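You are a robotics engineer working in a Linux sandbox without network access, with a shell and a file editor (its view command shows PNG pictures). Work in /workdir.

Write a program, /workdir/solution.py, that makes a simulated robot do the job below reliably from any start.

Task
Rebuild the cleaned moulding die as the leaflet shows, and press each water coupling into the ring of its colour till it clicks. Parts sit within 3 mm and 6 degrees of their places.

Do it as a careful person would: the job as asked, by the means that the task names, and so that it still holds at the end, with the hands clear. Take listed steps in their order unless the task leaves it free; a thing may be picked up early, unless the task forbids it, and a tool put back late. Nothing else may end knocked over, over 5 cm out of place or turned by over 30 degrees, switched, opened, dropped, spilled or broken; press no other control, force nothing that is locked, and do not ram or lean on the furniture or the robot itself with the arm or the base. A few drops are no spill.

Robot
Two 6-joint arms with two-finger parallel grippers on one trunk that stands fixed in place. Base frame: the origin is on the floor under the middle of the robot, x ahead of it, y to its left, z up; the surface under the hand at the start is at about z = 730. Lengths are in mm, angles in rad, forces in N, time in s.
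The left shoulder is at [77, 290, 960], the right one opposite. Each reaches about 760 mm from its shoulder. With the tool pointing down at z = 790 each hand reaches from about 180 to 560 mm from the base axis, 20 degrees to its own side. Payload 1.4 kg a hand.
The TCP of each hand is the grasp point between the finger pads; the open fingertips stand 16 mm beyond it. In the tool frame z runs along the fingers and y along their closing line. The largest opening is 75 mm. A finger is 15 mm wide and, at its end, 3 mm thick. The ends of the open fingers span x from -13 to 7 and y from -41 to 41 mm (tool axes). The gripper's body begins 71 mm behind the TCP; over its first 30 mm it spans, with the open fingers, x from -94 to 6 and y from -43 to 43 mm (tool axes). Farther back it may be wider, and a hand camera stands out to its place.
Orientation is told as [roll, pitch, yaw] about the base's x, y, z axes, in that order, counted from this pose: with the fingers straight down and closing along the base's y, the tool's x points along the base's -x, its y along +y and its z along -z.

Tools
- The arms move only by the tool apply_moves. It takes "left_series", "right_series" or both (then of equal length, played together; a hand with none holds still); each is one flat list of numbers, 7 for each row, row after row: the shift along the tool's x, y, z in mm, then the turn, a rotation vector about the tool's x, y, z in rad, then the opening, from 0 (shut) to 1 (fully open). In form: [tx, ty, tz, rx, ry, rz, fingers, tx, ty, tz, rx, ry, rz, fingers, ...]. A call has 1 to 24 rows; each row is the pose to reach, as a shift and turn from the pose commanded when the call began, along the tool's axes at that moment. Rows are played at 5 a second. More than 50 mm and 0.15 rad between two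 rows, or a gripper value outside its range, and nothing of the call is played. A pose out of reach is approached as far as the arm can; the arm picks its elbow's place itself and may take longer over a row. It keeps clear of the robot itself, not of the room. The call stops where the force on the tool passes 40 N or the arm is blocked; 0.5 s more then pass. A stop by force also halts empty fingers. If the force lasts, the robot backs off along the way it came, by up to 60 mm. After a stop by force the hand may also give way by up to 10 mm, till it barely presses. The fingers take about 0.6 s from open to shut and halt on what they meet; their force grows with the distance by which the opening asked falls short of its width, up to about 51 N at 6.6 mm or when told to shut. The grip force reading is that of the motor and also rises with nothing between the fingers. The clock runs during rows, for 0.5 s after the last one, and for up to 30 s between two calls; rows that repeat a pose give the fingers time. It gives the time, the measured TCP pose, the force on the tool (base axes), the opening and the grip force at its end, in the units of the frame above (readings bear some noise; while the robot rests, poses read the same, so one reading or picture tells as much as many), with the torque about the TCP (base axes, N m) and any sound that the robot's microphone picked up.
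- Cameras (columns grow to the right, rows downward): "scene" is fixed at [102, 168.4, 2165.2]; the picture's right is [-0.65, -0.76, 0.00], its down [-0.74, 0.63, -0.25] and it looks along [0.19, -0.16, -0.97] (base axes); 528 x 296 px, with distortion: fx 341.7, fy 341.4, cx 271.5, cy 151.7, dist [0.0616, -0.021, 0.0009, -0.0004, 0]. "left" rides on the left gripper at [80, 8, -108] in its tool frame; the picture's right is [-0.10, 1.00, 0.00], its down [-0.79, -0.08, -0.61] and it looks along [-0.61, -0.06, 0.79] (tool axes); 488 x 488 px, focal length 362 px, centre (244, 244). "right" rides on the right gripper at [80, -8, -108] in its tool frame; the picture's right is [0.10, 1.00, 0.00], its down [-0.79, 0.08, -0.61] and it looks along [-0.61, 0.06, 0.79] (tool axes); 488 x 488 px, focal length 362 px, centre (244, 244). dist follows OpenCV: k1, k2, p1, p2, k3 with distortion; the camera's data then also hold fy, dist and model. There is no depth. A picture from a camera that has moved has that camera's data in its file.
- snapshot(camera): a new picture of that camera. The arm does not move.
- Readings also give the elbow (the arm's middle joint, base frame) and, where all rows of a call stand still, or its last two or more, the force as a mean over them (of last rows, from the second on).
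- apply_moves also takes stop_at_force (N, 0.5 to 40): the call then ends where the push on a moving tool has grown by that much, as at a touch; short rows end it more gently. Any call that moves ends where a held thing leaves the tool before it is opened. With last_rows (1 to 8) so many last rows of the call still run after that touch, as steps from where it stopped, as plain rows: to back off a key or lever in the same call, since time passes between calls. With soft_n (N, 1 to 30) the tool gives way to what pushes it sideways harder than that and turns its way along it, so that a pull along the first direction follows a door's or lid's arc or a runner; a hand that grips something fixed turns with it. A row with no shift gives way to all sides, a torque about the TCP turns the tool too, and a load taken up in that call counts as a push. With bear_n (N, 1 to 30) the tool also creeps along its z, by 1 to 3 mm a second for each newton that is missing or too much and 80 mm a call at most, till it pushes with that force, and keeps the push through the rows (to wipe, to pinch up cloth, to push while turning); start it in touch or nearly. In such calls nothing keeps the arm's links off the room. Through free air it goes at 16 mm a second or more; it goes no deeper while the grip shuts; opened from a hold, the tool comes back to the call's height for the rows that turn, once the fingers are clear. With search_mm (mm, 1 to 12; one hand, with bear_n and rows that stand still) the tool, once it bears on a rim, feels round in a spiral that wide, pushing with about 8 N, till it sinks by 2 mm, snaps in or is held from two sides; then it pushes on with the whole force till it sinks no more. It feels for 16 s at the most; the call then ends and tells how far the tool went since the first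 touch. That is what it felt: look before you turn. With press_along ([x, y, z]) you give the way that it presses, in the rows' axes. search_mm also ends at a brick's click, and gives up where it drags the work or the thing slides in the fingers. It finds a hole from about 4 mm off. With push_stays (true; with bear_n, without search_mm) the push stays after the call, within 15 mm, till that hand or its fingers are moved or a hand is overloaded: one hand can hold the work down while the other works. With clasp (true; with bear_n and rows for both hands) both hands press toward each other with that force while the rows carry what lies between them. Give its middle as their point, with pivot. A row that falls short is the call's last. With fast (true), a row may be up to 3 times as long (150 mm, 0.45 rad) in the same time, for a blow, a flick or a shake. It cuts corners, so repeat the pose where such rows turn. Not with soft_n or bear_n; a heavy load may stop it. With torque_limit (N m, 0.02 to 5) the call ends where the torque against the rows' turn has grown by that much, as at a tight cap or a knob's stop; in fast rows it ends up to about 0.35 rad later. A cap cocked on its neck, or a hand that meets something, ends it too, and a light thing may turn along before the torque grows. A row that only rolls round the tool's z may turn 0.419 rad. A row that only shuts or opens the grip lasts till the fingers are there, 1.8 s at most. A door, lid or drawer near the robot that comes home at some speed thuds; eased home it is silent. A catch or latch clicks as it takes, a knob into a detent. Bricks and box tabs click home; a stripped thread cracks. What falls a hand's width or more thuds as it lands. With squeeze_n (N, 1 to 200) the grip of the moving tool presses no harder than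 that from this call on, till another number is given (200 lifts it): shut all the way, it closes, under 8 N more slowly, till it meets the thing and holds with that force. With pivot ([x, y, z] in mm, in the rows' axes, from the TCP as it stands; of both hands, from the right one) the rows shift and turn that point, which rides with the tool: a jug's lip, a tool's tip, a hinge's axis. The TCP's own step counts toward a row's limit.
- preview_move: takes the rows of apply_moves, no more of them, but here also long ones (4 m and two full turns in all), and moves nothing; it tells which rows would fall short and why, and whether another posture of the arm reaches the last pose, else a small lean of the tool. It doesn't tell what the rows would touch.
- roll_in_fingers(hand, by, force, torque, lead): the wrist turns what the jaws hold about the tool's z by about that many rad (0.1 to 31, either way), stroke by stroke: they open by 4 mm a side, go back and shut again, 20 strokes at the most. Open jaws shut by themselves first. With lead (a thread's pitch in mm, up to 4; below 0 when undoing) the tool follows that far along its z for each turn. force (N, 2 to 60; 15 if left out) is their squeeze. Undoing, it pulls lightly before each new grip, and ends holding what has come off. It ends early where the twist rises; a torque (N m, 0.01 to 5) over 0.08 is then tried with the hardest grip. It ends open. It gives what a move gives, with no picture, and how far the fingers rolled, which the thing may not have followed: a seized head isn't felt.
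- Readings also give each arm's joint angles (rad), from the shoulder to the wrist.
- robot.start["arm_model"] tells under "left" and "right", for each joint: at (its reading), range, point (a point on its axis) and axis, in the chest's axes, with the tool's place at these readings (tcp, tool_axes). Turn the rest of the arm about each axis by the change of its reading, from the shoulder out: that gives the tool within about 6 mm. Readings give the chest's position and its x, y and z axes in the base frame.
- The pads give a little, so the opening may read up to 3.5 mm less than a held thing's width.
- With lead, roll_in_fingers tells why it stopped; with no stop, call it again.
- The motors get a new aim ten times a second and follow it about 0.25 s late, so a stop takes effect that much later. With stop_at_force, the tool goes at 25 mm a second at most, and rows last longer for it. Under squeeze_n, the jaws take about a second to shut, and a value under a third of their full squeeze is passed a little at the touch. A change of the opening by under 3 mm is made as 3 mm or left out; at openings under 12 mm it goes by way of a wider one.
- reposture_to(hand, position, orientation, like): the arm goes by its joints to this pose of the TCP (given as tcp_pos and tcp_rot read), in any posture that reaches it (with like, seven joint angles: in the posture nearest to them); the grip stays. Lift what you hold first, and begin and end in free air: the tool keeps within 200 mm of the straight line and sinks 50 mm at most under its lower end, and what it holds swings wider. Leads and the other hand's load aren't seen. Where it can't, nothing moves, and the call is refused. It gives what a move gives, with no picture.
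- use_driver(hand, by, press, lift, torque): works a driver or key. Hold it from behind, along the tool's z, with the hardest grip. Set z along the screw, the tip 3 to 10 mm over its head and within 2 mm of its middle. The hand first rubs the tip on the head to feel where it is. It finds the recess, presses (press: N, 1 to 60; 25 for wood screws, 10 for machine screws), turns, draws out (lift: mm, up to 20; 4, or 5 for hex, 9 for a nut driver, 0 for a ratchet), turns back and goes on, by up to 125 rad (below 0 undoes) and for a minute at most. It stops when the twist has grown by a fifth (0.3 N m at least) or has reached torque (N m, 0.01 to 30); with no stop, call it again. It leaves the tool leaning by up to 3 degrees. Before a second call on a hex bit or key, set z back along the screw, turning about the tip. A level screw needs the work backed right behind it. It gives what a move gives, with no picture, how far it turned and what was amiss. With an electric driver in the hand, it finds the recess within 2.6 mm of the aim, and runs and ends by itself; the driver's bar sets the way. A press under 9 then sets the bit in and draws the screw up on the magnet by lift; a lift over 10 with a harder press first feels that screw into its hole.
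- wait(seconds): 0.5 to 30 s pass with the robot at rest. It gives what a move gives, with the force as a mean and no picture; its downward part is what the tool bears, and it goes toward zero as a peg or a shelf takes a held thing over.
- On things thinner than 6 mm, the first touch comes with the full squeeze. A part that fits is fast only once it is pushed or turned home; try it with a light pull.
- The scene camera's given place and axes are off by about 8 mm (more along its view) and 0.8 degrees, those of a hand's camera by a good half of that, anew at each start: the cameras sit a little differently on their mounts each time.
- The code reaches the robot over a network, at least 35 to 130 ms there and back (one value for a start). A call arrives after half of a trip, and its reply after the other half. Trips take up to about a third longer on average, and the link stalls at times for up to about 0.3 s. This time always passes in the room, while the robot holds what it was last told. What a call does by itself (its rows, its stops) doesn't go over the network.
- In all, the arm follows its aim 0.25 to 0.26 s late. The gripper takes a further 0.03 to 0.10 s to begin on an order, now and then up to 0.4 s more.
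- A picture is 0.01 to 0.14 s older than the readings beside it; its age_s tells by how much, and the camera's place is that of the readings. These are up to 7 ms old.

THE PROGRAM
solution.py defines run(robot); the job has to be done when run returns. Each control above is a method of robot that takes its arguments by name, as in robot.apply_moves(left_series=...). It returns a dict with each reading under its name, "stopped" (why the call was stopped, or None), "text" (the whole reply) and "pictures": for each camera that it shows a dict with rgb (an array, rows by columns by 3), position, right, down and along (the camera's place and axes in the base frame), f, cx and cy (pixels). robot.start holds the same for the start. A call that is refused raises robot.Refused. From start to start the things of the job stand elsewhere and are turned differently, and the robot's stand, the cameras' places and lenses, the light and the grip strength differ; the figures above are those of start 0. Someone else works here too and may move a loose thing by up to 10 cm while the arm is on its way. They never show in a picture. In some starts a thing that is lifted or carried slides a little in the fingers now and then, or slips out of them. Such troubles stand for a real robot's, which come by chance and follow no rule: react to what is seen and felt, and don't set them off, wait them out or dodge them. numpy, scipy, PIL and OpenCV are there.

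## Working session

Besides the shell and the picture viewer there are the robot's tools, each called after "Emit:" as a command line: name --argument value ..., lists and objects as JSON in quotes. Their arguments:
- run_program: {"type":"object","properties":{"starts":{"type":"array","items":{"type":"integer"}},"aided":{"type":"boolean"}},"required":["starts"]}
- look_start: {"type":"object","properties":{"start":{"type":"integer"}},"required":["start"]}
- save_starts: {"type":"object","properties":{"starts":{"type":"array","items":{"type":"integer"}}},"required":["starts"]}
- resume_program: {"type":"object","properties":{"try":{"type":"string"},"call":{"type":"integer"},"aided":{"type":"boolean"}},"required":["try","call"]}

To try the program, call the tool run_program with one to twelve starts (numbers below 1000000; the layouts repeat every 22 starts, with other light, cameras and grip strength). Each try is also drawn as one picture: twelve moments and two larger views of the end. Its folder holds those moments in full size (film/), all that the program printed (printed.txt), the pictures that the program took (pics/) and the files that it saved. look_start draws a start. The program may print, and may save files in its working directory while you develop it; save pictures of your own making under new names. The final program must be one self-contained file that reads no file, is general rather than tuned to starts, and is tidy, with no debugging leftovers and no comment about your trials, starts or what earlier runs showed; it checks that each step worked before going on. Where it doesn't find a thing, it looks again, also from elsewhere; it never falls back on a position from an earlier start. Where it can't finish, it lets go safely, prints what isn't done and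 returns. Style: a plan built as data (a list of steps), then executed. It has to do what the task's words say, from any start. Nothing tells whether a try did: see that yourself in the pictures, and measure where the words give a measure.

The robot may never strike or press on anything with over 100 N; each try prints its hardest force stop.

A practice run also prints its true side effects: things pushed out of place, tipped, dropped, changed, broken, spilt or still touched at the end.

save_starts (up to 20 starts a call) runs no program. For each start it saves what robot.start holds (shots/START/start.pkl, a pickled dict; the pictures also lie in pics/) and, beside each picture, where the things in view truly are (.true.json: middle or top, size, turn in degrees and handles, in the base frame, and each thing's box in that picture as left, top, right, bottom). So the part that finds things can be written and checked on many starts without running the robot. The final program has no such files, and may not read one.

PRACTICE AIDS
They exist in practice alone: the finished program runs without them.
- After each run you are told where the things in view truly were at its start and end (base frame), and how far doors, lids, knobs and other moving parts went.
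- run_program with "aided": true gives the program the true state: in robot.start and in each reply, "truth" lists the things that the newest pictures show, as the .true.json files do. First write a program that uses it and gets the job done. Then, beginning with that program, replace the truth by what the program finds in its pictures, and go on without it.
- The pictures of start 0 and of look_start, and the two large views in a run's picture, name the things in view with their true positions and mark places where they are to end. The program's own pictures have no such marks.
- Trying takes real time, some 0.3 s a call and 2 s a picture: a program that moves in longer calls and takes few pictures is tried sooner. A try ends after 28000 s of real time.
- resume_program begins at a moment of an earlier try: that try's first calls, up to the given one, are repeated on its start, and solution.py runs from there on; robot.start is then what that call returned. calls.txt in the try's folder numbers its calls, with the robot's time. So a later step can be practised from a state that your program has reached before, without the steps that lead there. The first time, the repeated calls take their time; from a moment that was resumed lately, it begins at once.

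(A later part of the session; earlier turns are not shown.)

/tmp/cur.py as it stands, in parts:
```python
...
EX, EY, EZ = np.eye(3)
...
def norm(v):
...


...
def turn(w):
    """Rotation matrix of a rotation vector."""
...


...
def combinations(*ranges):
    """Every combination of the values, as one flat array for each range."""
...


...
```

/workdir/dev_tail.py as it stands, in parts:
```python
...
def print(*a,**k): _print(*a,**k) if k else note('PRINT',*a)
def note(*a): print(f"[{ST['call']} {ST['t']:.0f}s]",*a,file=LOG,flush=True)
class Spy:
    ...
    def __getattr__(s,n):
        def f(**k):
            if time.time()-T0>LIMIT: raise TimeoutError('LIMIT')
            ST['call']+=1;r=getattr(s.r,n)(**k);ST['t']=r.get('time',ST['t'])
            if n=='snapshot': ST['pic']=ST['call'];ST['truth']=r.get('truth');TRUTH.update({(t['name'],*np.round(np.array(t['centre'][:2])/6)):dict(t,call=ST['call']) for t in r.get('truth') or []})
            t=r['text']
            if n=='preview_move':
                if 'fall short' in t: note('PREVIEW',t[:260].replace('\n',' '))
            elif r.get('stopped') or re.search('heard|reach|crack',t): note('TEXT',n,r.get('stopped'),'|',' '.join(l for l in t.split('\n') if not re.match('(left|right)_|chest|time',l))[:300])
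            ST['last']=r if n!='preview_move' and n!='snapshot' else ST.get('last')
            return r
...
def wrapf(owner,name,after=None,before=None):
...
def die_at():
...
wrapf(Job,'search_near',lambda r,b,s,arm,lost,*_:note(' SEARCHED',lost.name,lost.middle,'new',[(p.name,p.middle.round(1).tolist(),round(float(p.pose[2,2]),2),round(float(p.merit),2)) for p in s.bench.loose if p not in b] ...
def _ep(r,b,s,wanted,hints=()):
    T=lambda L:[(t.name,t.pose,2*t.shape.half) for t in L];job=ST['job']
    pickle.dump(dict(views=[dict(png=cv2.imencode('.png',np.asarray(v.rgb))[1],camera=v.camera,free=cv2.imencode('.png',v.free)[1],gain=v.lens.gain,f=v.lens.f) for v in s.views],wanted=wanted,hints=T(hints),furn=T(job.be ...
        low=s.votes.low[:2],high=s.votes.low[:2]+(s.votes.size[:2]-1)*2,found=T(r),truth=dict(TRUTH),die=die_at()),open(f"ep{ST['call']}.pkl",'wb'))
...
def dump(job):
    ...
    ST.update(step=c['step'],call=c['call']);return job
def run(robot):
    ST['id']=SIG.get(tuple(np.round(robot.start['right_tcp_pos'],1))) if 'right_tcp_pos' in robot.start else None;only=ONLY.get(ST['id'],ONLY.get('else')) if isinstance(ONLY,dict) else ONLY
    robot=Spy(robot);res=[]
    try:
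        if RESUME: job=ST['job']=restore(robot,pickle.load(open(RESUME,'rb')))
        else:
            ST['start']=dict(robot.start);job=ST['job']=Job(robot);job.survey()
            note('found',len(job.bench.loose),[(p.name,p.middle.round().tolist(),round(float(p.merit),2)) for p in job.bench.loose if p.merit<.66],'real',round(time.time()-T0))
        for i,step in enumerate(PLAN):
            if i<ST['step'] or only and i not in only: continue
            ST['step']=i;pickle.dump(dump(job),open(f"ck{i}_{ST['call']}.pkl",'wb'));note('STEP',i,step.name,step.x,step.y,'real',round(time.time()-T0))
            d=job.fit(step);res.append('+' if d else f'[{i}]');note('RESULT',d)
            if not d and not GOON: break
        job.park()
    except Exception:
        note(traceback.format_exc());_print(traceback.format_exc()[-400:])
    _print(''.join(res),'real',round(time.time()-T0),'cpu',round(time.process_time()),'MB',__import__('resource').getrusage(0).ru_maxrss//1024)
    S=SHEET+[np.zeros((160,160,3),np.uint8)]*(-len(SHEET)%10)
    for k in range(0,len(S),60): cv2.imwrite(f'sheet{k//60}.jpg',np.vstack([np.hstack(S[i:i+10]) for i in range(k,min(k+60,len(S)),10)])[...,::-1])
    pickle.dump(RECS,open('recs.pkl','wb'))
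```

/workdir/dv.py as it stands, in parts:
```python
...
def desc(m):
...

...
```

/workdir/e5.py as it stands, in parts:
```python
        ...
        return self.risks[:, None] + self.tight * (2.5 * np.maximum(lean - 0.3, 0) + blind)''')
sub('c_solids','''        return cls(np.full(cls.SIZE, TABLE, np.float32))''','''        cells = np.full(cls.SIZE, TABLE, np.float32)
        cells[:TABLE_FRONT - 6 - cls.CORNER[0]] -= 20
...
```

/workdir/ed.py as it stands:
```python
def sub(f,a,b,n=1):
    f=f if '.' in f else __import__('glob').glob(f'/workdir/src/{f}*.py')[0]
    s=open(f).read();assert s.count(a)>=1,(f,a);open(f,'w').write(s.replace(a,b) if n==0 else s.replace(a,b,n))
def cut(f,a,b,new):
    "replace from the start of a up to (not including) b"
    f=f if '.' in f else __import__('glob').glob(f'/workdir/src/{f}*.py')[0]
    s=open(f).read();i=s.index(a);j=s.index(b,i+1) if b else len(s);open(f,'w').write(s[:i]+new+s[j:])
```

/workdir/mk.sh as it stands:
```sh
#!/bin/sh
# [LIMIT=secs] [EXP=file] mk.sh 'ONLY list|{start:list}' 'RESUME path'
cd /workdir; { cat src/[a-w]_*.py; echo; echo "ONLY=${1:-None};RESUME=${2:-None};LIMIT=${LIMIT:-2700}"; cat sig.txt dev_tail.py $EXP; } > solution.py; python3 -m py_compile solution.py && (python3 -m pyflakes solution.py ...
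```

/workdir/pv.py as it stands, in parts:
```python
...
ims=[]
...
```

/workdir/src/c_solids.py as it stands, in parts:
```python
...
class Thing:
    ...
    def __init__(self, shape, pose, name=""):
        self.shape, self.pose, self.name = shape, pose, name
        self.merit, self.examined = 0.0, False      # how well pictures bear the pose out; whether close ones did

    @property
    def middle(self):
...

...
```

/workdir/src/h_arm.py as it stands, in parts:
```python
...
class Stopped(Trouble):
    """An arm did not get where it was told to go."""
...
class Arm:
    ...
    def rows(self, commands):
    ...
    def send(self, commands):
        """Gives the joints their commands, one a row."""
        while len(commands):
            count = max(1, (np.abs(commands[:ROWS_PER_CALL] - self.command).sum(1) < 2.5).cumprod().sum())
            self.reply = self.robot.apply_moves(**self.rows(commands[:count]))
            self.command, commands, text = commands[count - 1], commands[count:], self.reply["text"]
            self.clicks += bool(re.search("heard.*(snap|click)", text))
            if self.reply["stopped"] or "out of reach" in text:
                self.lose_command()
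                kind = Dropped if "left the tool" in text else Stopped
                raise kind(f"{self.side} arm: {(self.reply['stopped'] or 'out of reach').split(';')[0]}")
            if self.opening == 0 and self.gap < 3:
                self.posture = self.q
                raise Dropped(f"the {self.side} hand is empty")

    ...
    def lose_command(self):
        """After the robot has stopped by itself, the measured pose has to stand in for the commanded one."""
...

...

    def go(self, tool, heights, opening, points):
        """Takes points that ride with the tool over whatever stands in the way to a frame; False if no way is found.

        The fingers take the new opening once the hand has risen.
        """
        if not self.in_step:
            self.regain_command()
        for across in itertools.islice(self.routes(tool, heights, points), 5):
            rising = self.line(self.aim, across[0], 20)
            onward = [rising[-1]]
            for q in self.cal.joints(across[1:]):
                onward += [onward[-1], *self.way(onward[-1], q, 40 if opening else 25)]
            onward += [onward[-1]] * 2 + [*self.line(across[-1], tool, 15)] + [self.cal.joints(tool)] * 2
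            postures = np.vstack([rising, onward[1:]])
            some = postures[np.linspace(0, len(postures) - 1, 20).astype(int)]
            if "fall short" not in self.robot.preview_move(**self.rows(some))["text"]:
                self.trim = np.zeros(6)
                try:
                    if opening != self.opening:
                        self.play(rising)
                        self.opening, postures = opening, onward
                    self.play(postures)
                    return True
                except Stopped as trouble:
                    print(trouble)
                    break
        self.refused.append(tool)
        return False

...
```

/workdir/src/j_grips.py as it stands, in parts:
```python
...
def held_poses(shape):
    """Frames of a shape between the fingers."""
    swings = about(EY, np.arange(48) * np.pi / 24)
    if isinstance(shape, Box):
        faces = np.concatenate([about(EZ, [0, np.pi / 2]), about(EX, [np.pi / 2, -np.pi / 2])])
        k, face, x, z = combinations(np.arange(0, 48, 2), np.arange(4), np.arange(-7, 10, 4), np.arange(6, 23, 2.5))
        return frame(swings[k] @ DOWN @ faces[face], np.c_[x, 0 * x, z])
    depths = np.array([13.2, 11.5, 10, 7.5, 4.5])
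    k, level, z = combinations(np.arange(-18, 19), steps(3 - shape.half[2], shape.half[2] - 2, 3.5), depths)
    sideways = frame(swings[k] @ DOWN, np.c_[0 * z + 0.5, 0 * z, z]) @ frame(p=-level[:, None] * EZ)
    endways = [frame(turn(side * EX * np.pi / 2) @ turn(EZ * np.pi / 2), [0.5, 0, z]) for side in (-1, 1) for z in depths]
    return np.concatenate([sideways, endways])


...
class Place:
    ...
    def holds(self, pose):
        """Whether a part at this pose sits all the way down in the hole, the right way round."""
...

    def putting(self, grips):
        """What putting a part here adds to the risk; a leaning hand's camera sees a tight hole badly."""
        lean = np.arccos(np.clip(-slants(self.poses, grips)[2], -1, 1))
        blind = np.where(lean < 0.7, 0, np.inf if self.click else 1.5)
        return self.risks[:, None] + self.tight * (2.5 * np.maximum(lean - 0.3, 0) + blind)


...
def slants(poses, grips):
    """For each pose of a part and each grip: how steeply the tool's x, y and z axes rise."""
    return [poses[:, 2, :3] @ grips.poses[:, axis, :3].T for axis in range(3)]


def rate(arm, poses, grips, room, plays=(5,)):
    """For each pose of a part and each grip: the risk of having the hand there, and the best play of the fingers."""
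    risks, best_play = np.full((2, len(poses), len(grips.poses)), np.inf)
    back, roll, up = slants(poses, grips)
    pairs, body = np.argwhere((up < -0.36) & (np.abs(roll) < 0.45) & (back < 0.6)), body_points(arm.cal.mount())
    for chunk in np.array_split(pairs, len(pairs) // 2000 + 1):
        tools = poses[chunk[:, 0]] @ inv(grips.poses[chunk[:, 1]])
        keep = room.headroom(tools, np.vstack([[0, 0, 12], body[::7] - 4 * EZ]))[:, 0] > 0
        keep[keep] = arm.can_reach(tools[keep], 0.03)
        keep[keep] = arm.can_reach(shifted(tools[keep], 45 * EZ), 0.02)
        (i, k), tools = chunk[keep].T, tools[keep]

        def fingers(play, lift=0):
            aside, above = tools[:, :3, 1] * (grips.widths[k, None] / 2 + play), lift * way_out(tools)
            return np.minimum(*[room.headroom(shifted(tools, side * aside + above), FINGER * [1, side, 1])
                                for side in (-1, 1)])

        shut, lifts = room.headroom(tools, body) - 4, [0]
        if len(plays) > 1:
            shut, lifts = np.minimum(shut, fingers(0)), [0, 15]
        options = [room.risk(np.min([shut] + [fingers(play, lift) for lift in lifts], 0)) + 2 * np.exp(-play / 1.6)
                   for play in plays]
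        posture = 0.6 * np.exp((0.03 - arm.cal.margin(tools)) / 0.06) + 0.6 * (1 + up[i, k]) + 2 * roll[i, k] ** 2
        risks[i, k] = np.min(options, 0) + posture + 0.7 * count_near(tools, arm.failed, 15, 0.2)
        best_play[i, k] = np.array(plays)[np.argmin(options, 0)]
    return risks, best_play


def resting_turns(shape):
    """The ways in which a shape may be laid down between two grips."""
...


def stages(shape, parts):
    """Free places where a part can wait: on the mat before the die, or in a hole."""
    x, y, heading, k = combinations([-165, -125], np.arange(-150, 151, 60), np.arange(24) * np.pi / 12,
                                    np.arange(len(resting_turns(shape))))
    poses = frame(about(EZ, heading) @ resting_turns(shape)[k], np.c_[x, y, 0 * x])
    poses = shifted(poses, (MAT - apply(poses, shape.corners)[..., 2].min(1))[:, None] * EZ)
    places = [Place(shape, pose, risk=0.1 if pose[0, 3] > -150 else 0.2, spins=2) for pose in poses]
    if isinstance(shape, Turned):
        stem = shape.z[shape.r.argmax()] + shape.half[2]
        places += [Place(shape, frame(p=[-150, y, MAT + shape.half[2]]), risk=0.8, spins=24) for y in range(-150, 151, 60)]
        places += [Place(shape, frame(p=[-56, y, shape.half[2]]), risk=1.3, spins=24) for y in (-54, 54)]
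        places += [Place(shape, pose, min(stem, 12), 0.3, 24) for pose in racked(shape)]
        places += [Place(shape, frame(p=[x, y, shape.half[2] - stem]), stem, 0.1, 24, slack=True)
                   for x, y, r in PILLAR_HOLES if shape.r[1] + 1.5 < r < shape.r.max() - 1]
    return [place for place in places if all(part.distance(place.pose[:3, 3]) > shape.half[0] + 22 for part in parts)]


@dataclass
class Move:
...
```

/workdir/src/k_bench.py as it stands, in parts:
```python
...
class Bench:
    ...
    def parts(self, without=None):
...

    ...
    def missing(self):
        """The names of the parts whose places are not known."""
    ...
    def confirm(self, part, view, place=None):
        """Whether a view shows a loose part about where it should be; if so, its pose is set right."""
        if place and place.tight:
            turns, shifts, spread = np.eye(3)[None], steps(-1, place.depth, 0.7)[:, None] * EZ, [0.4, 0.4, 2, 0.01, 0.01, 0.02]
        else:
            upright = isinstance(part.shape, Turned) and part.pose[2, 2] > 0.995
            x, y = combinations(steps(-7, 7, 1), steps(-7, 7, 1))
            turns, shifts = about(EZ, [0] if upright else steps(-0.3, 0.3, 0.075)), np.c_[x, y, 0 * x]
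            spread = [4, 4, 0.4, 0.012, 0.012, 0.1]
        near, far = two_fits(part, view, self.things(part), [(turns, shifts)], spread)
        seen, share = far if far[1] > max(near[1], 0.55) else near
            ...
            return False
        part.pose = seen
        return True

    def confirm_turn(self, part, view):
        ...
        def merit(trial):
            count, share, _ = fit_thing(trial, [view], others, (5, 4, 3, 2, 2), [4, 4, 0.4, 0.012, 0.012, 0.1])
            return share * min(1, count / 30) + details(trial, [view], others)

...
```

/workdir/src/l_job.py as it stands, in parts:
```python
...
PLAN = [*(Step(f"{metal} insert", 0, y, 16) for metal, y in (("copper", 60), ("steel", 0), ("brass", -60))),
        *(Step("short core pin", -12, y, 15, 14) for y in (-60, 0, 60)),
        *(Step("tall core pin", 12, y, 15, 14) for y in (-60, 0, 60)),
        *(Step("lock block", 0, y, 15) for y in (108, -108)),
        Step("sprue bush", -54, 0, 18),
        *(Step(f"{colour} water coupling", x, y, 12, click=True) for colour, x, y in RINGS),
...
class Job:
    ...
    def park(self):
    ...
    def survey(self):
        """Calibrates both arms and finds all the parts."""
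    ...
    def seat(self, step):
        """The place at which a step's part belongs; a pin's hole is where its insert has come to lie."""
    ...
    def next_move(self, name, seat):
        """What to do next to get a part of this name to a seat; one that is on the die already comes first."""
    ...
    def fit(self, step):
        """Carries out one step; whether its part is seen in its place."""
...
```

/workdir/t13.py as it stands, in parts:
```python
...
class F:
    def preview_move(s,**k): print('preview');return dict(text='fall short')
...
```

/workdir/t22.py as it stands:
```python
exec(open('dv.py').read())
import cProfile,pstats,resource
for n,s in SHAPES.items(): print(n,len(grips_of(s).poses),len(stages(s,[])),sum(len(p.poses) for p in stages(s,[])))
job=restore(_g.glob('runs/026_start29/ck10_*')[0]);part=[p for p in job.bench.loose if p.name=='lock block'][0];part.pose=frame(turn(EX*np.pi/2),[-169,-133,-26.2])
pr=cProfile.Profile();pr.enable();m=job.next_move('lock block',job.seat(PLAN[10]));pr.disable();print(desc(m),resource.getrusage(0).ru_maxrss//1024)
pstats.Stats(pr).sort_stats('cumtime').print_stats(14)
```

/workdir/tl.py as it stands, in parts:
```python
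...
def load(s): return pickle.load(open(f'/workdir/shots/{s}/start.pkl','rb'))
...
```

View /workdir/v/t.png

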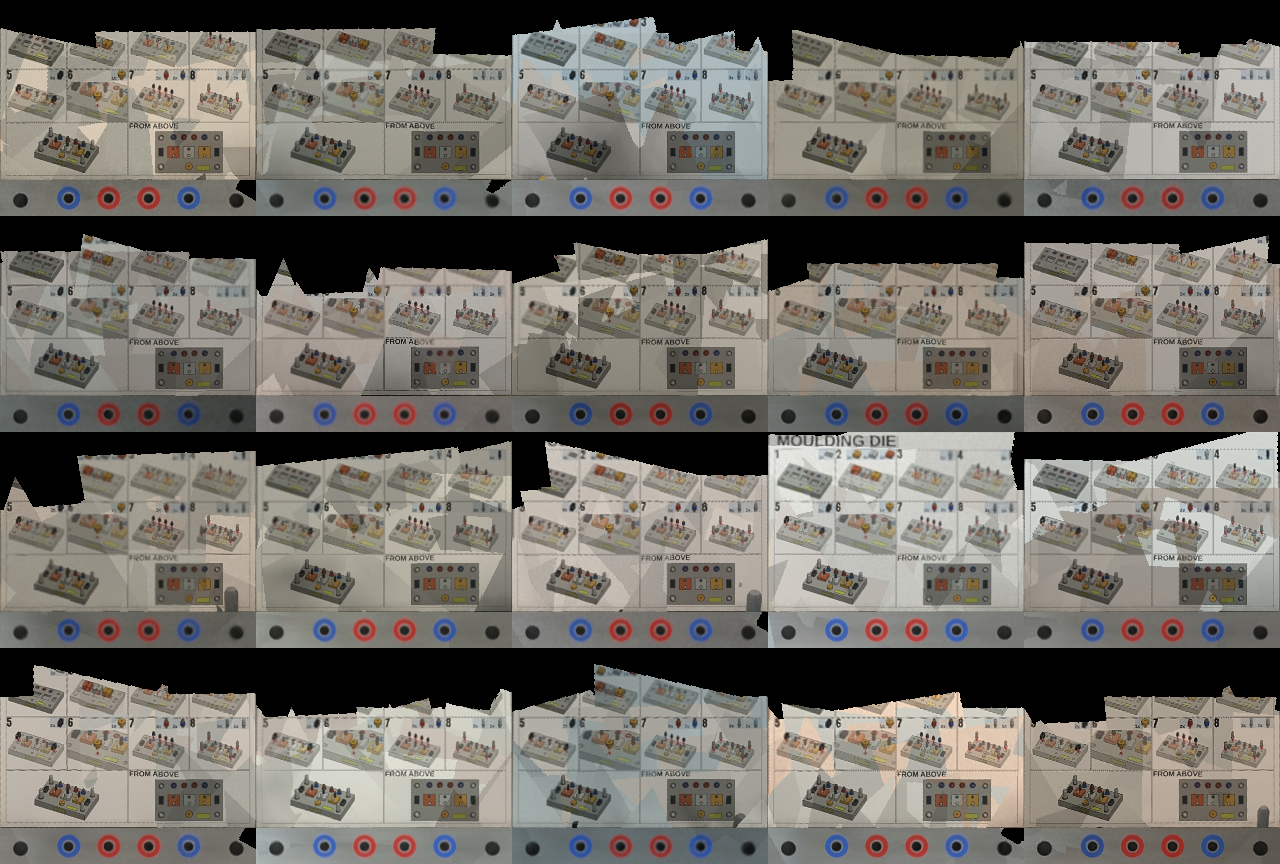

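```bash
cd /workdir && python3 - <<'E'
from ed import *
sub('j_grips','''    x, y, heading, k = combinations([-165, -125], np.arange(-150, 151, 60), np.arange(24) * np.pi / 12,
                                    np.arange(len(resting_turns(shape))))
''','''    headings = np.linspace(0, 2 * np.pi, 24 if isinstance(shape, Turned) else 8, endpoint=False)
    x, y, heading, k = combinations([-165, -125], np.arange(-150, 151, 60), headings, np.arange(len(resting_turns(shape))))
''')
sub('j_grips','np.full((2, len(poses), len(grips.poses)), np.inf)','np.full((2, len(poses), len(grips.poses)), np.inf, np.float32)')
sub('j_grips','''for side in (-1, 1) for z in depths]''','''
               for side in (-1, 1) for x in (0.5, 3) for z in depths]''')
sub('j_grips','''turn(EZ * np.pi / 2), [0.5, 0, z]) \n''','''turn(EZ * np.pi / 2), [x, 0, z])\n''')
# wobble
sub('c_solids','''whether close ones did
''','''whether close ones did
        self.wobble = 0.012                             # rad, by which it may lean otherwise than its pose says
''')
sub('k_bench','''            spread = [4, 4, 0.4, 0.012, 0.012, 0.1]
        near''','''            spread = [4, 4, 0.4, part.wobble, part.wobble, 0.1]
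        near''')
sub('k_bench','(5, 4, 3, 2, 2), [4, 4, 0.4, 0.012, 0.012, 0.1])','(5, 4, 3, 2, 2), [4, 4, 0.4, part.wobble, part.wobble, 0.1])')
sub('l_job','''place.pose[:3, 3])
        return place
''','''place.pose[:3, 3])
        load.part.wobble = 0.06 if place.slack else 0.012
        return place
''')
# refusals
sub('h_arm','''            self.reply = self.robot.apply_moves(**self.rows(commands[:count]))
''','''            try:
                self.reply = self.robot.apply_moves(**self.rows(commands[:count]))
            except self.robot.Refused as refusal:
                self.lose_command()
                raise Stopped(f"{self.side} arm: {refusal}") from refusal
''')
sub('h_arm','''            some = postures[np.linspace(0, len(postures) - 1, 20).astype(int)]
            if "fall short" not in self.robot.preview_move(**self.rows(some))["text"]:
''','''            if self.can_follow(postures[np.linspace(0, len(postures) - 1, 20).astype(int)]):
''')
sub('h_arm','''    def go(self, tool, heights''','''    def can_follow(self, postures):
        try:
            return "fall short" not in self.robot.preview_move(**self.rows(postures))["text"]
        except self.robot.Refused:
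            return False

    def go(self, tool, heights''')
cut('l_job','def run(robot):',None,'''def run(robot):
    job, to_do = Job(robot), list(PLAN)
    try:
        job.survey()
        while to_do and job.fit(to_do[0]):
            to_do.pop(0)
    except (Trouble, robot.Refused) as trouble:
        print(trouble)
    job.park()
    for step in to_do:
        print(f"not done: the {step.name} at ({step.x}, {step.y}) on the die")
    if not to_do:
        print("done: every part is seen in its place, and every coupling has clicked")
''')
sub('dev_tail.py',"            ST['call']+=1;r=getattr(s.r,n)(**k)","""            if n=='apply_moves' and ST.get('drop') is not None:
                (key,rows),=k.items();rows=np.reshape(rows,(-1,7));j=ST['drop'];ST['drop']=None if rows[0,6]>0 else j-len(rows)
                if ST['drop'] is not None and j<len(rows):
                    arm=ST['job'].active;ST['drop']=None;rows=np.vstack([rows,rows[-1],rows[-1]])[:j+3][:24];rows[j:,6]=(arm.gap+9)/75;ST['call']+=1;r=s.r.apply_moves(**{key:rows.ravel().tolist()})
                    note('INJECT');return dict(r,stopped='the held thing left the tool',text='left the tool')
            ST['call']+=1;r=getattr(s.r,n)(**k)""")
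sub('dev_tail.py',"def _ep(","""RNG=np.random.default_rng();DROP=0.3
wrapf(Job,'take',lambda r,*a:ST.update(drop=int(RNG.integers(12,48)) if r and RNG.random()<DROP else None))
wrapf(Job,'put',None,None);wrapf(Job,'bring',lambda *a:ST.update(drop=None))
def _lost(r,b,s,*a):
    m=s.bench.missing()
    if m: note(' LOST',[(t['name'],(np.array(t['centre'])-die_at()).tolist(),t['tilt']) for t in s.arms[0].robot.snapshot(camera='scene').get('truth') or [] if t['name'] in m and all(norm(p.middle-np.array(t['centre'])+die_at())>6 for p in s.bench.parts())])
wrapf(Job,'search_near',_lost);wrapf(Job,'search_all',_lost);wrapf(Job,'search_all',lambda r,b,s:note(' SEARCHED ALL missing',s.bench.missing()))
wrapf(Job,'next_move',lambda r,b,s,name,seat:r or (note(' NO MOVE',[(p.middle.round(1).tolist(),p.pose[:3,2].round(2).tolist()) for p in s.bench.loose if p.name==name]),pickle.dump(dump(s),open(f"nomove{ST['call']}.pkl",'wb'))))
def _ep(""")
sub('dev_tail.py',"if n=='snapshot': ST['pic']","if n=='snapshot' and k['camera']!='scene': ST['pic']")
E
sed -n '/endways/,+2p' src/j_grips.py; ulimit -v 2500000; export OMP_NUM_THREADS=1; python3 t22.py | cut -c1-130 | grep -v '^$' | sed -n 10,14p; grep -n "glob('runs\|pics/\*" pv.py | head -2; LIMIT=4300 ./mk.sh None
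```

```text
    endways = [frame(turn(side * EX * np.pi / 2) @ turn(EZ * np.pi / 2), [x, 0, z])
               for side in (-1, 1) for x in (0.5, 3) for z in depths]
    return np.concatenate([sideways, endways])
tall core pin 2098 311 1128
short core pin 1363 311 1128
5:pics=sorted([p for p in glob.glob(f'runs/{run}/pics/*.png') if not p.split('/')[-1].startswith('000')],key=lambda p:int(p.split('/')[-1].split('_')[0]))
Traceback (most recent call last):
  File "/workdir/t22.py", line 5, in <module>
    pr=cProfile.Profile();pr.enable();m=job.next_move('lock block',job.seat(PLAN[10]));pr.disable();print(desc(m),resource.getrusage(0).ru_maxrss//1024)
                                                                                                          ~~~~^^^
  File "<string>", line 66, in desc
AttributeError: 'NoneType' object has no attribute 'tool'
```

```bash
cd /workdir && python3 - <<'E'
from ed import *
sub('j_grips','''    headings = np.linspace(0, 2 * np.pi, 24 if isinstance(shape, Turned) else 8, endpoint=False)
''','''    headings = np.arange(24) * np.pi / 12
''')
sub('j_grips','''    return [poses[:, 2, :3] @ grips.poses[:, axis, :3].T for axis in range(3)]''','''    return [np.float32(poses[:, 2, :3]) @ np.float32(grips.poses[:, axis, :3].T) for axis in range(3)]''')
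sub('j_grips','''        return self.risks[:, None] + self.tight * (2.5 * np.maximum(lean - 0.3, 0) + blind)''','''        return np.float32(self.risks[:, None] + self.tight * (2.5 * np.maximum(lean - 0.3, 0) + blind))''')
E
cat >> t22.py <<'E'
for _ in range(4):
    part=m.part;part.pose=m.place.pose
    if job.seat(PLAN[10]).holds(part.pose): break
    m=job.next_move('lock block',job.seat(PLAN[10]));print(desc(m),m.place.pose[:3,:3].round(1).tolist(),m.held[:3,3])
E
ulimit -v 2500000; export OMP_NUM_THREADS=1; python3 t22.py | cut -c1-170 | grep -v '^$' | sed -n '12,13p;30,40p'
```

```text
r r3.52 lean-0.00 roll-0.00 w32+9 ->[-125, 30, -26]_ 484
         4519252 function calls in 24.950 seconds
    78781    2.228    0.000    2.228    0.000 {method 'reduce' of 'numpy.ufunc' objects}
l r2.48 lean-0.52 roll+0.00 w32+9 ->[-125, -150, -20]^ [[0.9, -0.5, 0.0], [0.5, 0.9, 0.0], [0.0, 0.0, 1.0]] [ 9.  0. 21.]
r r0.82 lean+0.26 roll+0.00 w18+9 ->[0, -108, 0]^ [[1.0, 0.0, 0.0], [0.0, 1.0, 0.0], [0.0, 0.0, 1.0]] [ 5.  0. 21.]
```

```bash
cd /workdir && LIMIT=4500 ./mk.sh None; grep -c "DROP=0.3" solution.py
```

```text
1
```

Emit:
run_program --starts '[22,24,25,26,30,31,33,34]' --aided true

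```text
start 22: the program ran to its end; ended at 3535 s after 2273 calls; force stops 0; side effects: none; picture: runs/027_start22/film.png
truly, at the start (base frame, mm): copper insert middle [328.0, 180.0, 753.0], turned -90.0 degrees; short core pin middle [446.0, 126.0, 754.0], turned 155.0 degrees; tall core pin middle [486.0, 362.0, 761.0], turned 138.0 degrees; steel insert middle [387.0, 381.0, 753.0], turned 103.0 degrees; tall core pin middle [523.0, 176.0, 761.0], turned -25.0 degrees; brass insert middle [541.0, 267.0, 753.0], turned 38.0 degrees; tall core pin middle [522.0, 208.0, 761.0], turned 151.0 degrees; thick guide pillar middle [507.0, -189.0, 774.0], turned -173.0 degrees; guide pillar middle [546.0, -145.0, 774.0], turned -105.0 degrees; guide pillar middle [576.0, -227.0, 766.0], turned -102.0 degrees; guide pillar middle [550.0, -429.0, 774.0], turned 8.0 degrees; lock block middle [323.0, -320.0, 753.0], turned -90.0 degrees; lock block middle [323.0, -380.0, 753.0], turned -90.0 degrees; sprue bush middle [323.0, -245.0, 754.0], turned -90.0 degrees; blue water coupling middle [576.0, -279.0, 739.0], turned -47.0 degrees; red water coupling middle [532.0, -275.0, 747.0], turned 126.0 degrees
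truly, at the end (base frame, mm): copper insert middle [428.0, 30.0, 772.0], turned -90.0 degrees; short core pin middle [416.0, -30.0, 788.0], turned 147.0 degrees; tall core pin middle [439.0, -90.0, 795.0], turned 64.0 degrees; steel insert middle [428.0, -30.0, 772.0], turned 90.0 degrees; short core pin middle [416.0, -90.0, 788.0], turned 155.0 degrees; tall core pin middle [439.0, -30.0, 795.0], turned 27.0 degrees; brass insert middle [428.0, -90.0, 772.0], turned -90.0 degrees; short core pin middle [416.0, 30.0, 788.0], turned -138.0 degrees; tall core pin middle [440.0, 30.0, 795.0], turned 166.0 degrees; thick guide pillar middle [393.0, -64.0, 790.0], turned -54.0 degrees; guide pillar middle [484.0, -138.0, 789.0], turned -112.0 degrees; guide pillar middle [372.0, -138.0, 789.0], turned 151.0 degrees; guide pillar middle [483.0, 78.0, 789.0], turned 61.0 degrees; lock block middle [427.0, -138.0, 774.0], turned -90.0 degrees; lock block middle [428.0, 78.0, 774.0], turned 90.0 degrees; sprue bush middle [374.0, -30.0, 770.0], turned -22.0 degrees
++++++++++++++++++[18]+ real 2842 cpu 483 MB 565

start 24: the program ran to its end; ended at 3873 s after 2412 calls; force stops 0; side effects: half water3 is still touched; picture: runs/027_start24/film.png
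truly, at the start (base frame, mm): copper insert middle [278.0, 230.0, 753.0], turned -90.0 degrees; short core pin middle [307.0, 423.0, 754.0], turned -50.0 degrees; tall core pin middle [499.0, 309.0, 761.0], turned -154.0 degrees; steel insert middle [482.0, 415.0, 753.0], turned 45.0 degrees; short core pin middle [235.0, 408.0, 754.0], turned -12.0 degrees; tall core pin middle [397.0, 433.0, 761.0], turned -12.0 degrees; brass insert middle [493.0, 227.0, 753.0], turned -164.0 degrees; short core pin middle [391.0, 201.0, 754.0], turned 152.0 degrees; tall core pin middle [362.0, 468.0, 736.0], turned 0.0 degrees; thick guide pillar middle [407.0, -248.0, 774.0], turned 53.0 degrees; guide pillar middle [503.0, -285.0, 774.0], turned -70.0 degrees; guide pillar middle [475.0, -157.0, 774.0], turned 0.0 degrees; guide pillar middle [473.0, -384.0, 774.0], turned 162.0 degrees; lock block middle [273.0, -270.0, 753.0], turned -90.0 degrees; lock block middle [507.0, -346.0, 753.0], turned -90.0 degrees; sprue bush middle [273.0, -195.0, 754.0], turned -90.0 degrees
truly, at the end (base frame, mm): copper insert middle [378.0, 80.0, 772.0], turned -90.0 degrees; short core pin middle [367.0, -39.0, 788.0], turned -93.0 degrees; tall core pin middle [390.0, 20.0, 795.0], turned 139.0 degrees; steel insert middle [378.0, 20.0, 772.0], turned -90.0 degrees; short core pin middle [366.0, 80.0, 788.0], turned -12.0 degrees; tall core pin middle [391.0, -39.0, 795.0], turned -79.0 degrees; brass insert middle [379.0, -39.0, 772.0], turned 90.0 degrees; short core pin middle [366.0, 20.0, 788.0], turned 124.0 degrees; tall core pin middle [390.0, 80.0, 795.0], turned -104.0 degrees; thick guide pillar middle [322.0, 128.0, 789.0], turned -59.0 degrees; guide pillar middle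 [434.0, -87.0, 789.0], turned -71.0 degrees; guide pillar middle [434.0, 128.0, 789.0], turned 14.0 degrees; guide pillar middle [322.0, -88.0, 789.0], turned 117.0 degrees; lock block middle [378.0, 128.0, 774.0], turned -90.0 degrees; lock block middle [378.0, -88.0, 774.0], turned -90.0 degrees; sprue bush middle [324.0, 20.0, 770.0], turned -33.0 degrees
+++++++++++++++[15]++++ real 3337 cpu 524 MB 392

start 25: the program ran to its end; ended at 5432 s after 3366 calls; force stops 0; side effects: none; picture: runs/027_start25/film.png
truly, at the start (base frame, mm): copper insert middle [328.0, 130.0, 753.0], turned -90.0 degrees; short core pin middle [448.0, 289.0, 754.0], turned -55.0 degrees; tall core pin middle [424.0, 123.0, 761.0], turned 131.0 degrees; steel insert middle [328.0, 290.0, 753.0], turned -90.0 degrees; short core pin middle [395.0, 348.0, 746.0], turned 157.0 degrees; tall core pin middle [585.0, 215.0, 736.0], turned -96.0 degrees; brass insert middle [448.0, 336.0, 753.0], turned 8.0 degrees; short core pin middle [482.0, 105.0, 754.0], turned 148.0 degrees; thick guide pillar middle [537.0, -225.0, 774.0], turned 109.0 degrees; guide pillar middle [449.0, -347.0, 774.0], turned -62.0 degrees; guide pillar middle [605.0, -88.0, 740.0], turned -88.0 degrees; guide pillar middle [531.0, -443.0, 774.0], turned -128.0 degrees; lock block middle [441.0, -408.0, 753.0], turned 10.0 degrees; lock block middle [457.0, -509.0, 750.0], turned -148.0 degrees; sprue bush middle [465.0, -301.0, 756.0], turned 13.0 degrees; blue water coupling middle [573.0, -286.0, 738.0], turned 131.0 degrees
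truly, at the end (base frame, mm): copper insert middle [428.0, -19.0, 772.0], turned -90.0 degrees; short core pin middle [415.0, -20.0, 788.0], turned -108.0 degrees; tall core pin middle [440.0, -139.0, 795.0], turned 78.0 degrees; steel insert middle [428.0, -79.0, 772.0], turned -90.0 degrees; short core pin middle [417.0, -140.0, 788.0], turned -113.0 degrees; tall core pin middle [440.0, -19.0, 795.0], turned 125.0 degrees; brass insert middle [428.0, -140.0, 772.0], turned -90.0 degrees; short core pin middle [415.0, -79.0, 788.0], turned 124.0 degrees; tall core pin middle [440.0, -80.0, 795.0], turned -124.0 degrees; thick guide pillar middle [373.0, 28.0, 789.0], turned 31.0 degrees; guide pillar middle [484.0, 29.0, 789.0], turned 11.0 degrees; guide pillar middle [372.0, -188.0, 789.0], turned -123.0 degrees; guide pillar middle [484.0, -188.0, 789.0], turned -131.0 degrees; lock block middle [428.0, 28.0, 774.0], turned 91.0 degrees; lock block middle [429.0, -187.0, 774.0], turned -90.0 degrees; sprue bush middle [374.0, -80.0, 770.0], turned 122.0 degrees
++++++++++++++++++++ real 4382 cpu 890 MB 577

start 26: the program ran to its end; ended at 4018 s after 1987 calls; force stops 0; side effects: none; picture: runs/027_start26/film.png
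truly, at the start (base frame, mm): copper insert middle [378.0, 280.0, 753.0], turned -90.0 degrees; short core pin middle [558.0, 248.0, 754.0], turned -77.0 degrees; tall core pin middle [585.0, 388.0, 761.0], turned 51.0 degrees; steel insert middle [617.0, 327.0, 751.0], turned 68.0 degrees; short core pin middle [631.0, 446.0, 736.0], turned -90.0 degrees; brass insert middle [525.0, 496.0, 752.0], turned 8.0 degrees; tall core pin middle [280.0, 209.0, 753.0], turned -10.0 degrees; thick guide pillar middle [505.0, -233.0, 774.0], turned -23.0 degrees; guide pillar middle [665.0, -164.0, 766.0], turned -10.0 degrees; guide pillar middle [482.0, -96.0, 774.0], turned 66.0 degrees; guide pillar middle [546.0, -336.0, 774.0], turned -141.0 degrees; lock block middle [373.0, -220.0, 753.0], turned -90.0 degrees; lock block middle [373.0, -280.0, 753.0], turned -90.0 degrees; sprue bush middle [589.0, -92.0, 753.0], turned -86.0 degrees; blue water coupling middle [549.0, -164.0, 757.0], turned 175.0 degrees; red water coupling middle [539.0, -98.0, 747.0], turned -154.0 degrees
truly, at the end (base frame, mm): copper insert middle [478.0, 130.0, 772.0], turned -90.0 degrees; short core pin middle [466.0, 10.0, 788.0], turned -107.0 degrees; steel insert middle [478.0, 70.0, 772.0], turned -90.0 degrees; tall core pin middle [490.0, 10.0, 795.0], turned -169.0 degrees; brass insert middle [478.0, 10.0, 772.0], turned -90.0 degrees; short core pin middle [465.0, 70.0, 788.0], turned -128.0 degrees; thick guide pillar middle [505.0, -233.0, 774.0], turned -23.0 degrees; guide pillar middle [665.0, -164.0, 766.0], turned -10.0 degrees; guide pillar middle [482.0, -96.0, 774.0], turned 66.0 degrees; guide pillar middle [546.0, -336.0, 774.0], turned -141.0 degrees; lock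 block middle [352.0, 39.0, 754.0], turned -150.0 degrees; lock block middle [307.0, -162.0, 747.0], turned 32.0 degrees; sprue bush middle [589.0, -92.0, 753.0], turned -86.0 degrees; blue water coupling middle [549.0, -164.0, 757.0], turned 175.0 degrees; red water coupling middle [539.0, -98.0, 747.0], turned -154.0 degrees; red water coupling middle [502.0, -337.0, 746.0], turned -66.0 degrees
^^^^^^^^^^^^^^^^
  File "solution.py", line 1358, in can_follow
    return "fall short" not in self.robot.preview_move(**self.rows(postures))["text"]
                               ~~~~~~~~~~~~~~~~~~~~~~~^^^^^^^^^^^^^^^^^^^^^^^
  File "solution.py", line 2307, in f
    if time.time()-T0>LIMIT: raise TimeoutError('LIMIT')
                             ^^^^^^^^^^^^^^^^^^^^^^^^^^^
TimeoutError: LIMIT

++++++++[8][9] real 4517 cpu 1696 MB 577

start 30: the program ran to its end; ended at 5319 s after 3603 calls; force stops 0; side effects: none; picture: runs/027_start30/film.png
truly, at the start (base frame, mm): copper insert middle [527.0, 149.0, 753.0], turned 52.0 degrees; short core pin middle [552.0, 220.0, 744.0], turned 93.0 degrees; tall core pin middle [549.0, 53.0, 761.0], turned -70.0 degrees; steel insert middle [464.0, 352.0, 751.0], turned -133.0 degrees; short core pin middle [324.0, 336.0, 754.0], turned -146.0 degrees; tall core pin middle [486.0, 86.0, 761.0], turned 10.0 degrees; brass insert middle [328.0, 210.0, 753.0], turned -90.0 degrees; short core pin middle [399.0, 307.0, 754.0], turned -27.0 degrees; thick guide pillar middle [459.0, -365.0, 774.0], turned 138.0 degrees; guide pillar middle [520.0, -284.0, 774.0], turned 80.0 degrees; guide pillar middle [524.0, -376.0, 774.0], turned 175.0 degrees; guide pillar middle [522.0, -489.0, 774.0], turned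 9.0 degrees; lock block middle [598.0, -271.0, 745.0], turned 83.0 degrees; lock block middle [548.0, -438.0, 753.0], turned 131.0 degrees; sprue bush middle [323.0, -295.0, 754.0], turned -90.0 degrees; blue water coupling middle [516.0, -340.0, 746.0], turned 3.0 degrees
truly, at the end (base frame, mm): copper insert middle [427.0, -20.0, 772.0], turned 90.0 degrees; short core pin middle [330.0, -162.0, 754.0], turned 9.0 degrees; tall core pin middle [278.0, -52.0, 761.0], turned -105.0 degrees; steel insert middle [428.0, -80.0, 779.0], turned 90.0 degrees; short core pin middle [415.0, -140.0, 788.0], turned 133.0 degrees; tall core pin middle [439.0, -140.0, 795.0], turned -42.0 degrees; brass insert middle [427.0, -140.0, 772.0], turned -90.0 degrees; tall core pin middle [274.0, 46.0, 744.0], turned 163.0 degrees; thick guide pillar middle [459.0, -365.0, 774.0], turned 138.0 degrees; guide pillar middle [520.0, -284.0, 774.0], turned 80.0 degrees; guide pillar middle [524.0, -376.0, 774.0], turned 175.0 degrees; guide pillar middle [522.0, -489.0, 774.0], turned 9.0 degrees; lock block middle [598.0, -271.0, 745.0], turned 83.0 degrees; lock block middle [548.0, -438.0, 753.0], turned 132.0 degrees; sprue bush middle [323.0, -295.0, 754.0], turned -90.0 degrees; blue water coupling middle [515.0, -340.0, 746.0], turned 3.0 degrees
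^^^^^^^^^^^^^^^^^^^^^^^^^^^^^^^^^^^^^^^^^^^^
  File "solution.py", line 1290, in send
    self.reply = self.robot.apply_moves(**self.rows(commands[:count]))
                 ~~~~~~~~~~~~~~~~~~~~~~^^^^^^^^^^^^^^^^^^^^^^^^^^^^^^^
  File "solution.py", line 2307, in f
    if time.time()-T0>LIMIT: raise TimeoutError('LIMIT')
                             ^^^^^^^^^^^^^^^^^^^^^^^^^^^
TimeoutError: LIMIT

+[1]++[4]++ real 4500 cpu 677 MB 374

start 31: the program ran to its end; ended at 4411 s after 2795 calls; force stops 0; side effects: none; picture: runs/027_start31/film.png
truly, at the start (base frame, mm): copper insert middle [541.0, 433.0, 753.0], turned 100.0 degrees; short core pin middle [466.0, 432.0, 754.0], turned 95.0 degrees; tall core pin middle [537.0, 186.0, 761.0], turned 2.0 degrees; steel insert middle [414.0, 425.0, 753.0], turned 7.0 degrees; short core pin middle [319.0, 434.0, 754.0], turned -50.0 degrees; tall core pin middle [244.0, 416.0, 761.0], turned 133.0 degrees; brass insert middle [513.0, 234.0, 753.0], turned 165.0 degrees; short core pin middle [443.0, 170.0, 754.0], turned -79.0 degrees; tall core pin middle [523.0, 345.0, 761.0], turned -42.0 degrees; thick guide pillar middle [447.0, -227.0, 774.0], turned 113.0 degrees; guide pillar middle [531.0, -286.0, 774.0], turned -109.0 degrees; guide pillar middle [567.0, -243.0, 766.0], turned -126.0 degrees; guide pillar middle [539.0, -395.0, 774.0], turned -133.0 degrees; lock block middle [323.0, -270.0, 753.0], turned -90.0 degrees; lock block middle [458.0, -388.0, 753.0], turned 71.0 degrees; sprue bush middle [545.0, -165.0, 753.0], turned -166.0 degrees
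truly, at the end (base frame, mm): copper insert middle [428.0, 80.0, 772.0], turned 90.0 degrees; short core pin middle [415.0, -40.0, 788.0], turned 56.0 degrees; tall core pin middle [441.0, 20.0, 795.0], turned -51.0 degrees; steel insert middle [429.0, 20.0, 772.0], turned -90.0 degrees; short core pin middle [426.0, 331.0, 760.0], turned -152.0 degrees; tall core pin middle [440.0, -40.0, 795.0], turned 20.0 degrees; brass insert middle [428.0, -40.0, 772.0], turned 90.0 degrees; short core pin middle [417.0, 21.0, 788.0], turned 168.0 degrees; tall core pin middle [441.0, 80.0, 795.0], turned -141.0 degrees; thick guide pillar middle [372.0, 128.0, 789.0], turned 133.0 degrees; guide pillar middle [484.0, -88.0, 789.0], turned -85.0 degrees; guide pillar middle [372.0, -88.0, 789.0], turned -58.0 degrees; guide pillar middle [484.0, 128.0, 789.0], turned -10.0 degrees; lock block middle [428.0, -87.0, 774.0], turned -90.0 degrees; lock block middle [428.0, 128.0, 774.0], turned 90.0 degrees; sprue bush middle [374.0, 20.0, 770.0], turned 147.0 degrees
+++++[5]++++++++++++++ real 3767 cpu 755 MB 365

start 33: the program ran to its end; ended at 4305 s after 2626 calls; force stops 0; side effects: none; picture: runs/027_start33/film.png
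truly, at the start (base frame, mm): copper insert middle [328.0, 280.0, 753.0], turned -90.0 degrees; short core pin middle [510.0, 246.0, 754.0], turned 122.0 degrees; tall core pin middle [496.0, 497.0, 753.0], turned 81.0 degrees; steel insert middle [350.0, 488.0, 753.0], turned 67.0 degrees; short core pin middle [421.0, 463.0, 754.0], turned -48.0 degrees; tall core pin middle [485.0, 459.0, 761.0], turned 44.0 degrees; brass insert middle [529.0, 383.0, 753.0], turned 60.0 degrees; short core pin middle [511.0, 310.0, 754.0], turned -41.0 degrees; tall core pin middle [540.0, 331.0, 761.0], turned 35.0 degrees; thick guide pillar middle [488.0, -240.0, 775.0], turned -90.0 degrees; guide pillar middle [539.0, -67.0, 774.0], turned 176.0 degrees; guide pillar middle [567.0, -109.0, 766.0], turned 121.0 degrees; guide pillar middle [554.0, -303.0, 774.0], turned 128.0 degrees; lock block middle [443.0, -208.0, 753.0], turned 105.0 degrees; lock block middle [431.0, -329.0, 753.0], turned 114.0 degrees; sprue bush middle [323.0, -145.0, 754.0], turned -90.0 degrees
truly, at the end (base frame, mm): copper insert middle [428.0, 130.0, 772.0], turned -90.0 degrees; steel insert middle [428.0, 70.0, 772.0], turned -90.0 degrees; brass insert middle [428.0, 10.0, 772.0], turned -90.0 degrees; short core pin middle [433.0, 115.0, 793.0], turned 64.0 degrees; thick guide pillar middle [372.0, 178.0, 789.0], turned -23.0 degrees; guide pillar middle [372.0, -38.0, 789.0], turned -58.0 degrees; guide pillar middle [485.0, -38.0, 789.0], turned 144.0 degrees; guide pillar middle [484.0, 179.0, 789.0], turned 143.0 degrees; lock block middle [428.0, -38.0, 774.0], turned 90.0 degrees; lock block middle [428.0, 178.0, 774.0], turned -90.0 degrees; sprue bush middle [374.0,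 70.0, 770.0], turned -98.0 degrees; lens case middle [391.0, -497.0, 745.0], turned -90.0 degrees; lens cloth middle [693.0, -512.0, 750.0], its own corners [[783.0, -482.0, 731.0], [700.0, -530.0, 730.0], [557.0, -524.0, 731.0], [682.0, -476.0, 761.0]], 16% lying open
+++++[5]++++++++++++++ real 3533 cpu 660 MB 569

start 34: the program ran to its end; ended at 5462 s after 3704 calls; force stops 0; side effects: half lock1 is still touched; picture: runs/027_start34/film.png
truly, at the start (base frame, mm): copper insert middle [586.0, 174.0, 753.0], turned 48.0 degrees; short core pin middle [601.0, 316.0, 754.0], turned -155.0 degrees; steel insert middle [378.0, 340.0, 753.0], turned -90.0 degrees; short core pin middle [559.0, 246.0, 754.0], turned 143.0 degrees; tall core pin middle [614.0, 80.0, 753.0], turned -80.0 degrees; brass insert middle [505.0, 384.0, 753.0], turned -177.0 degrees; short core pin middle [323.0, 363.0, 754.0], turned -77.0 degrees; tall core pin middle [367.0, 399.0, 753.0], turned -147.0 degrees; thick guide pillar middle [646.0, -117.0, 766.0], turned 153.0 degrees; guide pillar middle [619.0, -228.0, 766.0], turned -88.0 degrees; guide pillar middle [594.0, -148.0, 774.0], turned 7.0 degrees; guide pillar middle [484.0, -420.0, 774.0], turned -17.0 degrees; lock block middle [373.0, -320.0, 753.0], turned -90.0 degrees; lock block middle [533.0, -445.0, 753.0], turned -159.0 degrees; sprue bush middle [373.0, -245.0, 754.0], turned -90.0 degrees; blue water coupling middle [544.0, -205.0, 746.0], turned 102.0 degrees
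truly, at the end (base frame, mm): copper insert middle [477.0, 30.0, 772.0], turned -90.0 degrees; short core pin middle [465.0, -89.0, 788.0], turned 153.0 degrees; tall core pin middle [499.0, -30.0, 796.0], turned 58.0 degrees; steel insert middle [478.0, -30.0, 779.0], turned -90.0 degrees; tall core pin middle [705.0, 106.0, 736.0], turned 179.0 degrees; brass insert middle [477.0, -89.0, 772.0], turned 90.0 degrees; short core pin middle [485.0, 139.0, 744.0], turned 169.0 degrees; tall core pin middle [489.0, -90.0, 795.0], turned -125.0 degrees; thick guide pillar middle [646.0, -117.0, 766.0], turned 153.0 degrees; guide pillar middle [619.0, -228.0, 766.0], turned -88.0 degrees; guide pillar middle [594.0, -148.0, 774.0], turned 7.0 degrees; guide pillar middle [484.0, -420.0, 774.0], turned -17.0 degrees; lock block middle [478.0, 78.0, 774.0], turned 89.0 degrees; lock block middle [352.0, 0.0, 767.0], turned -45.0 degrees; sprue bush middle [373.0, -245.0, 754.0], turned -90.0 degrees; blue water coupling middle [544.0, -205.0, 746.0], turned 102.0 degrees
^^^^^^^^^^^^^^^^^^^^^^^^^^^^^^^^^^^^^^^^^^^^
  File "solution.py", line 1290, in send
    self.reply = self.robot.apply_moves(**self.rows(commands[:count]))
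                 ~~~~~~~~~~~~~~~~~~~~~~^^^^^^^^^^^^^^^^^^^^^^^^^^^^^^^
  File "solution.py", line 2307, in f
    if time.time()-T0>LIMIT: raise TimeoutError('LIMIT')
                             ^^^^^^^^^^^^^^^^^^^^^^^^^^^
TimeoutError: LIMIT

+[1]++[4][5]+[7][8]+ real 4501 cpu 763 MB 387
```

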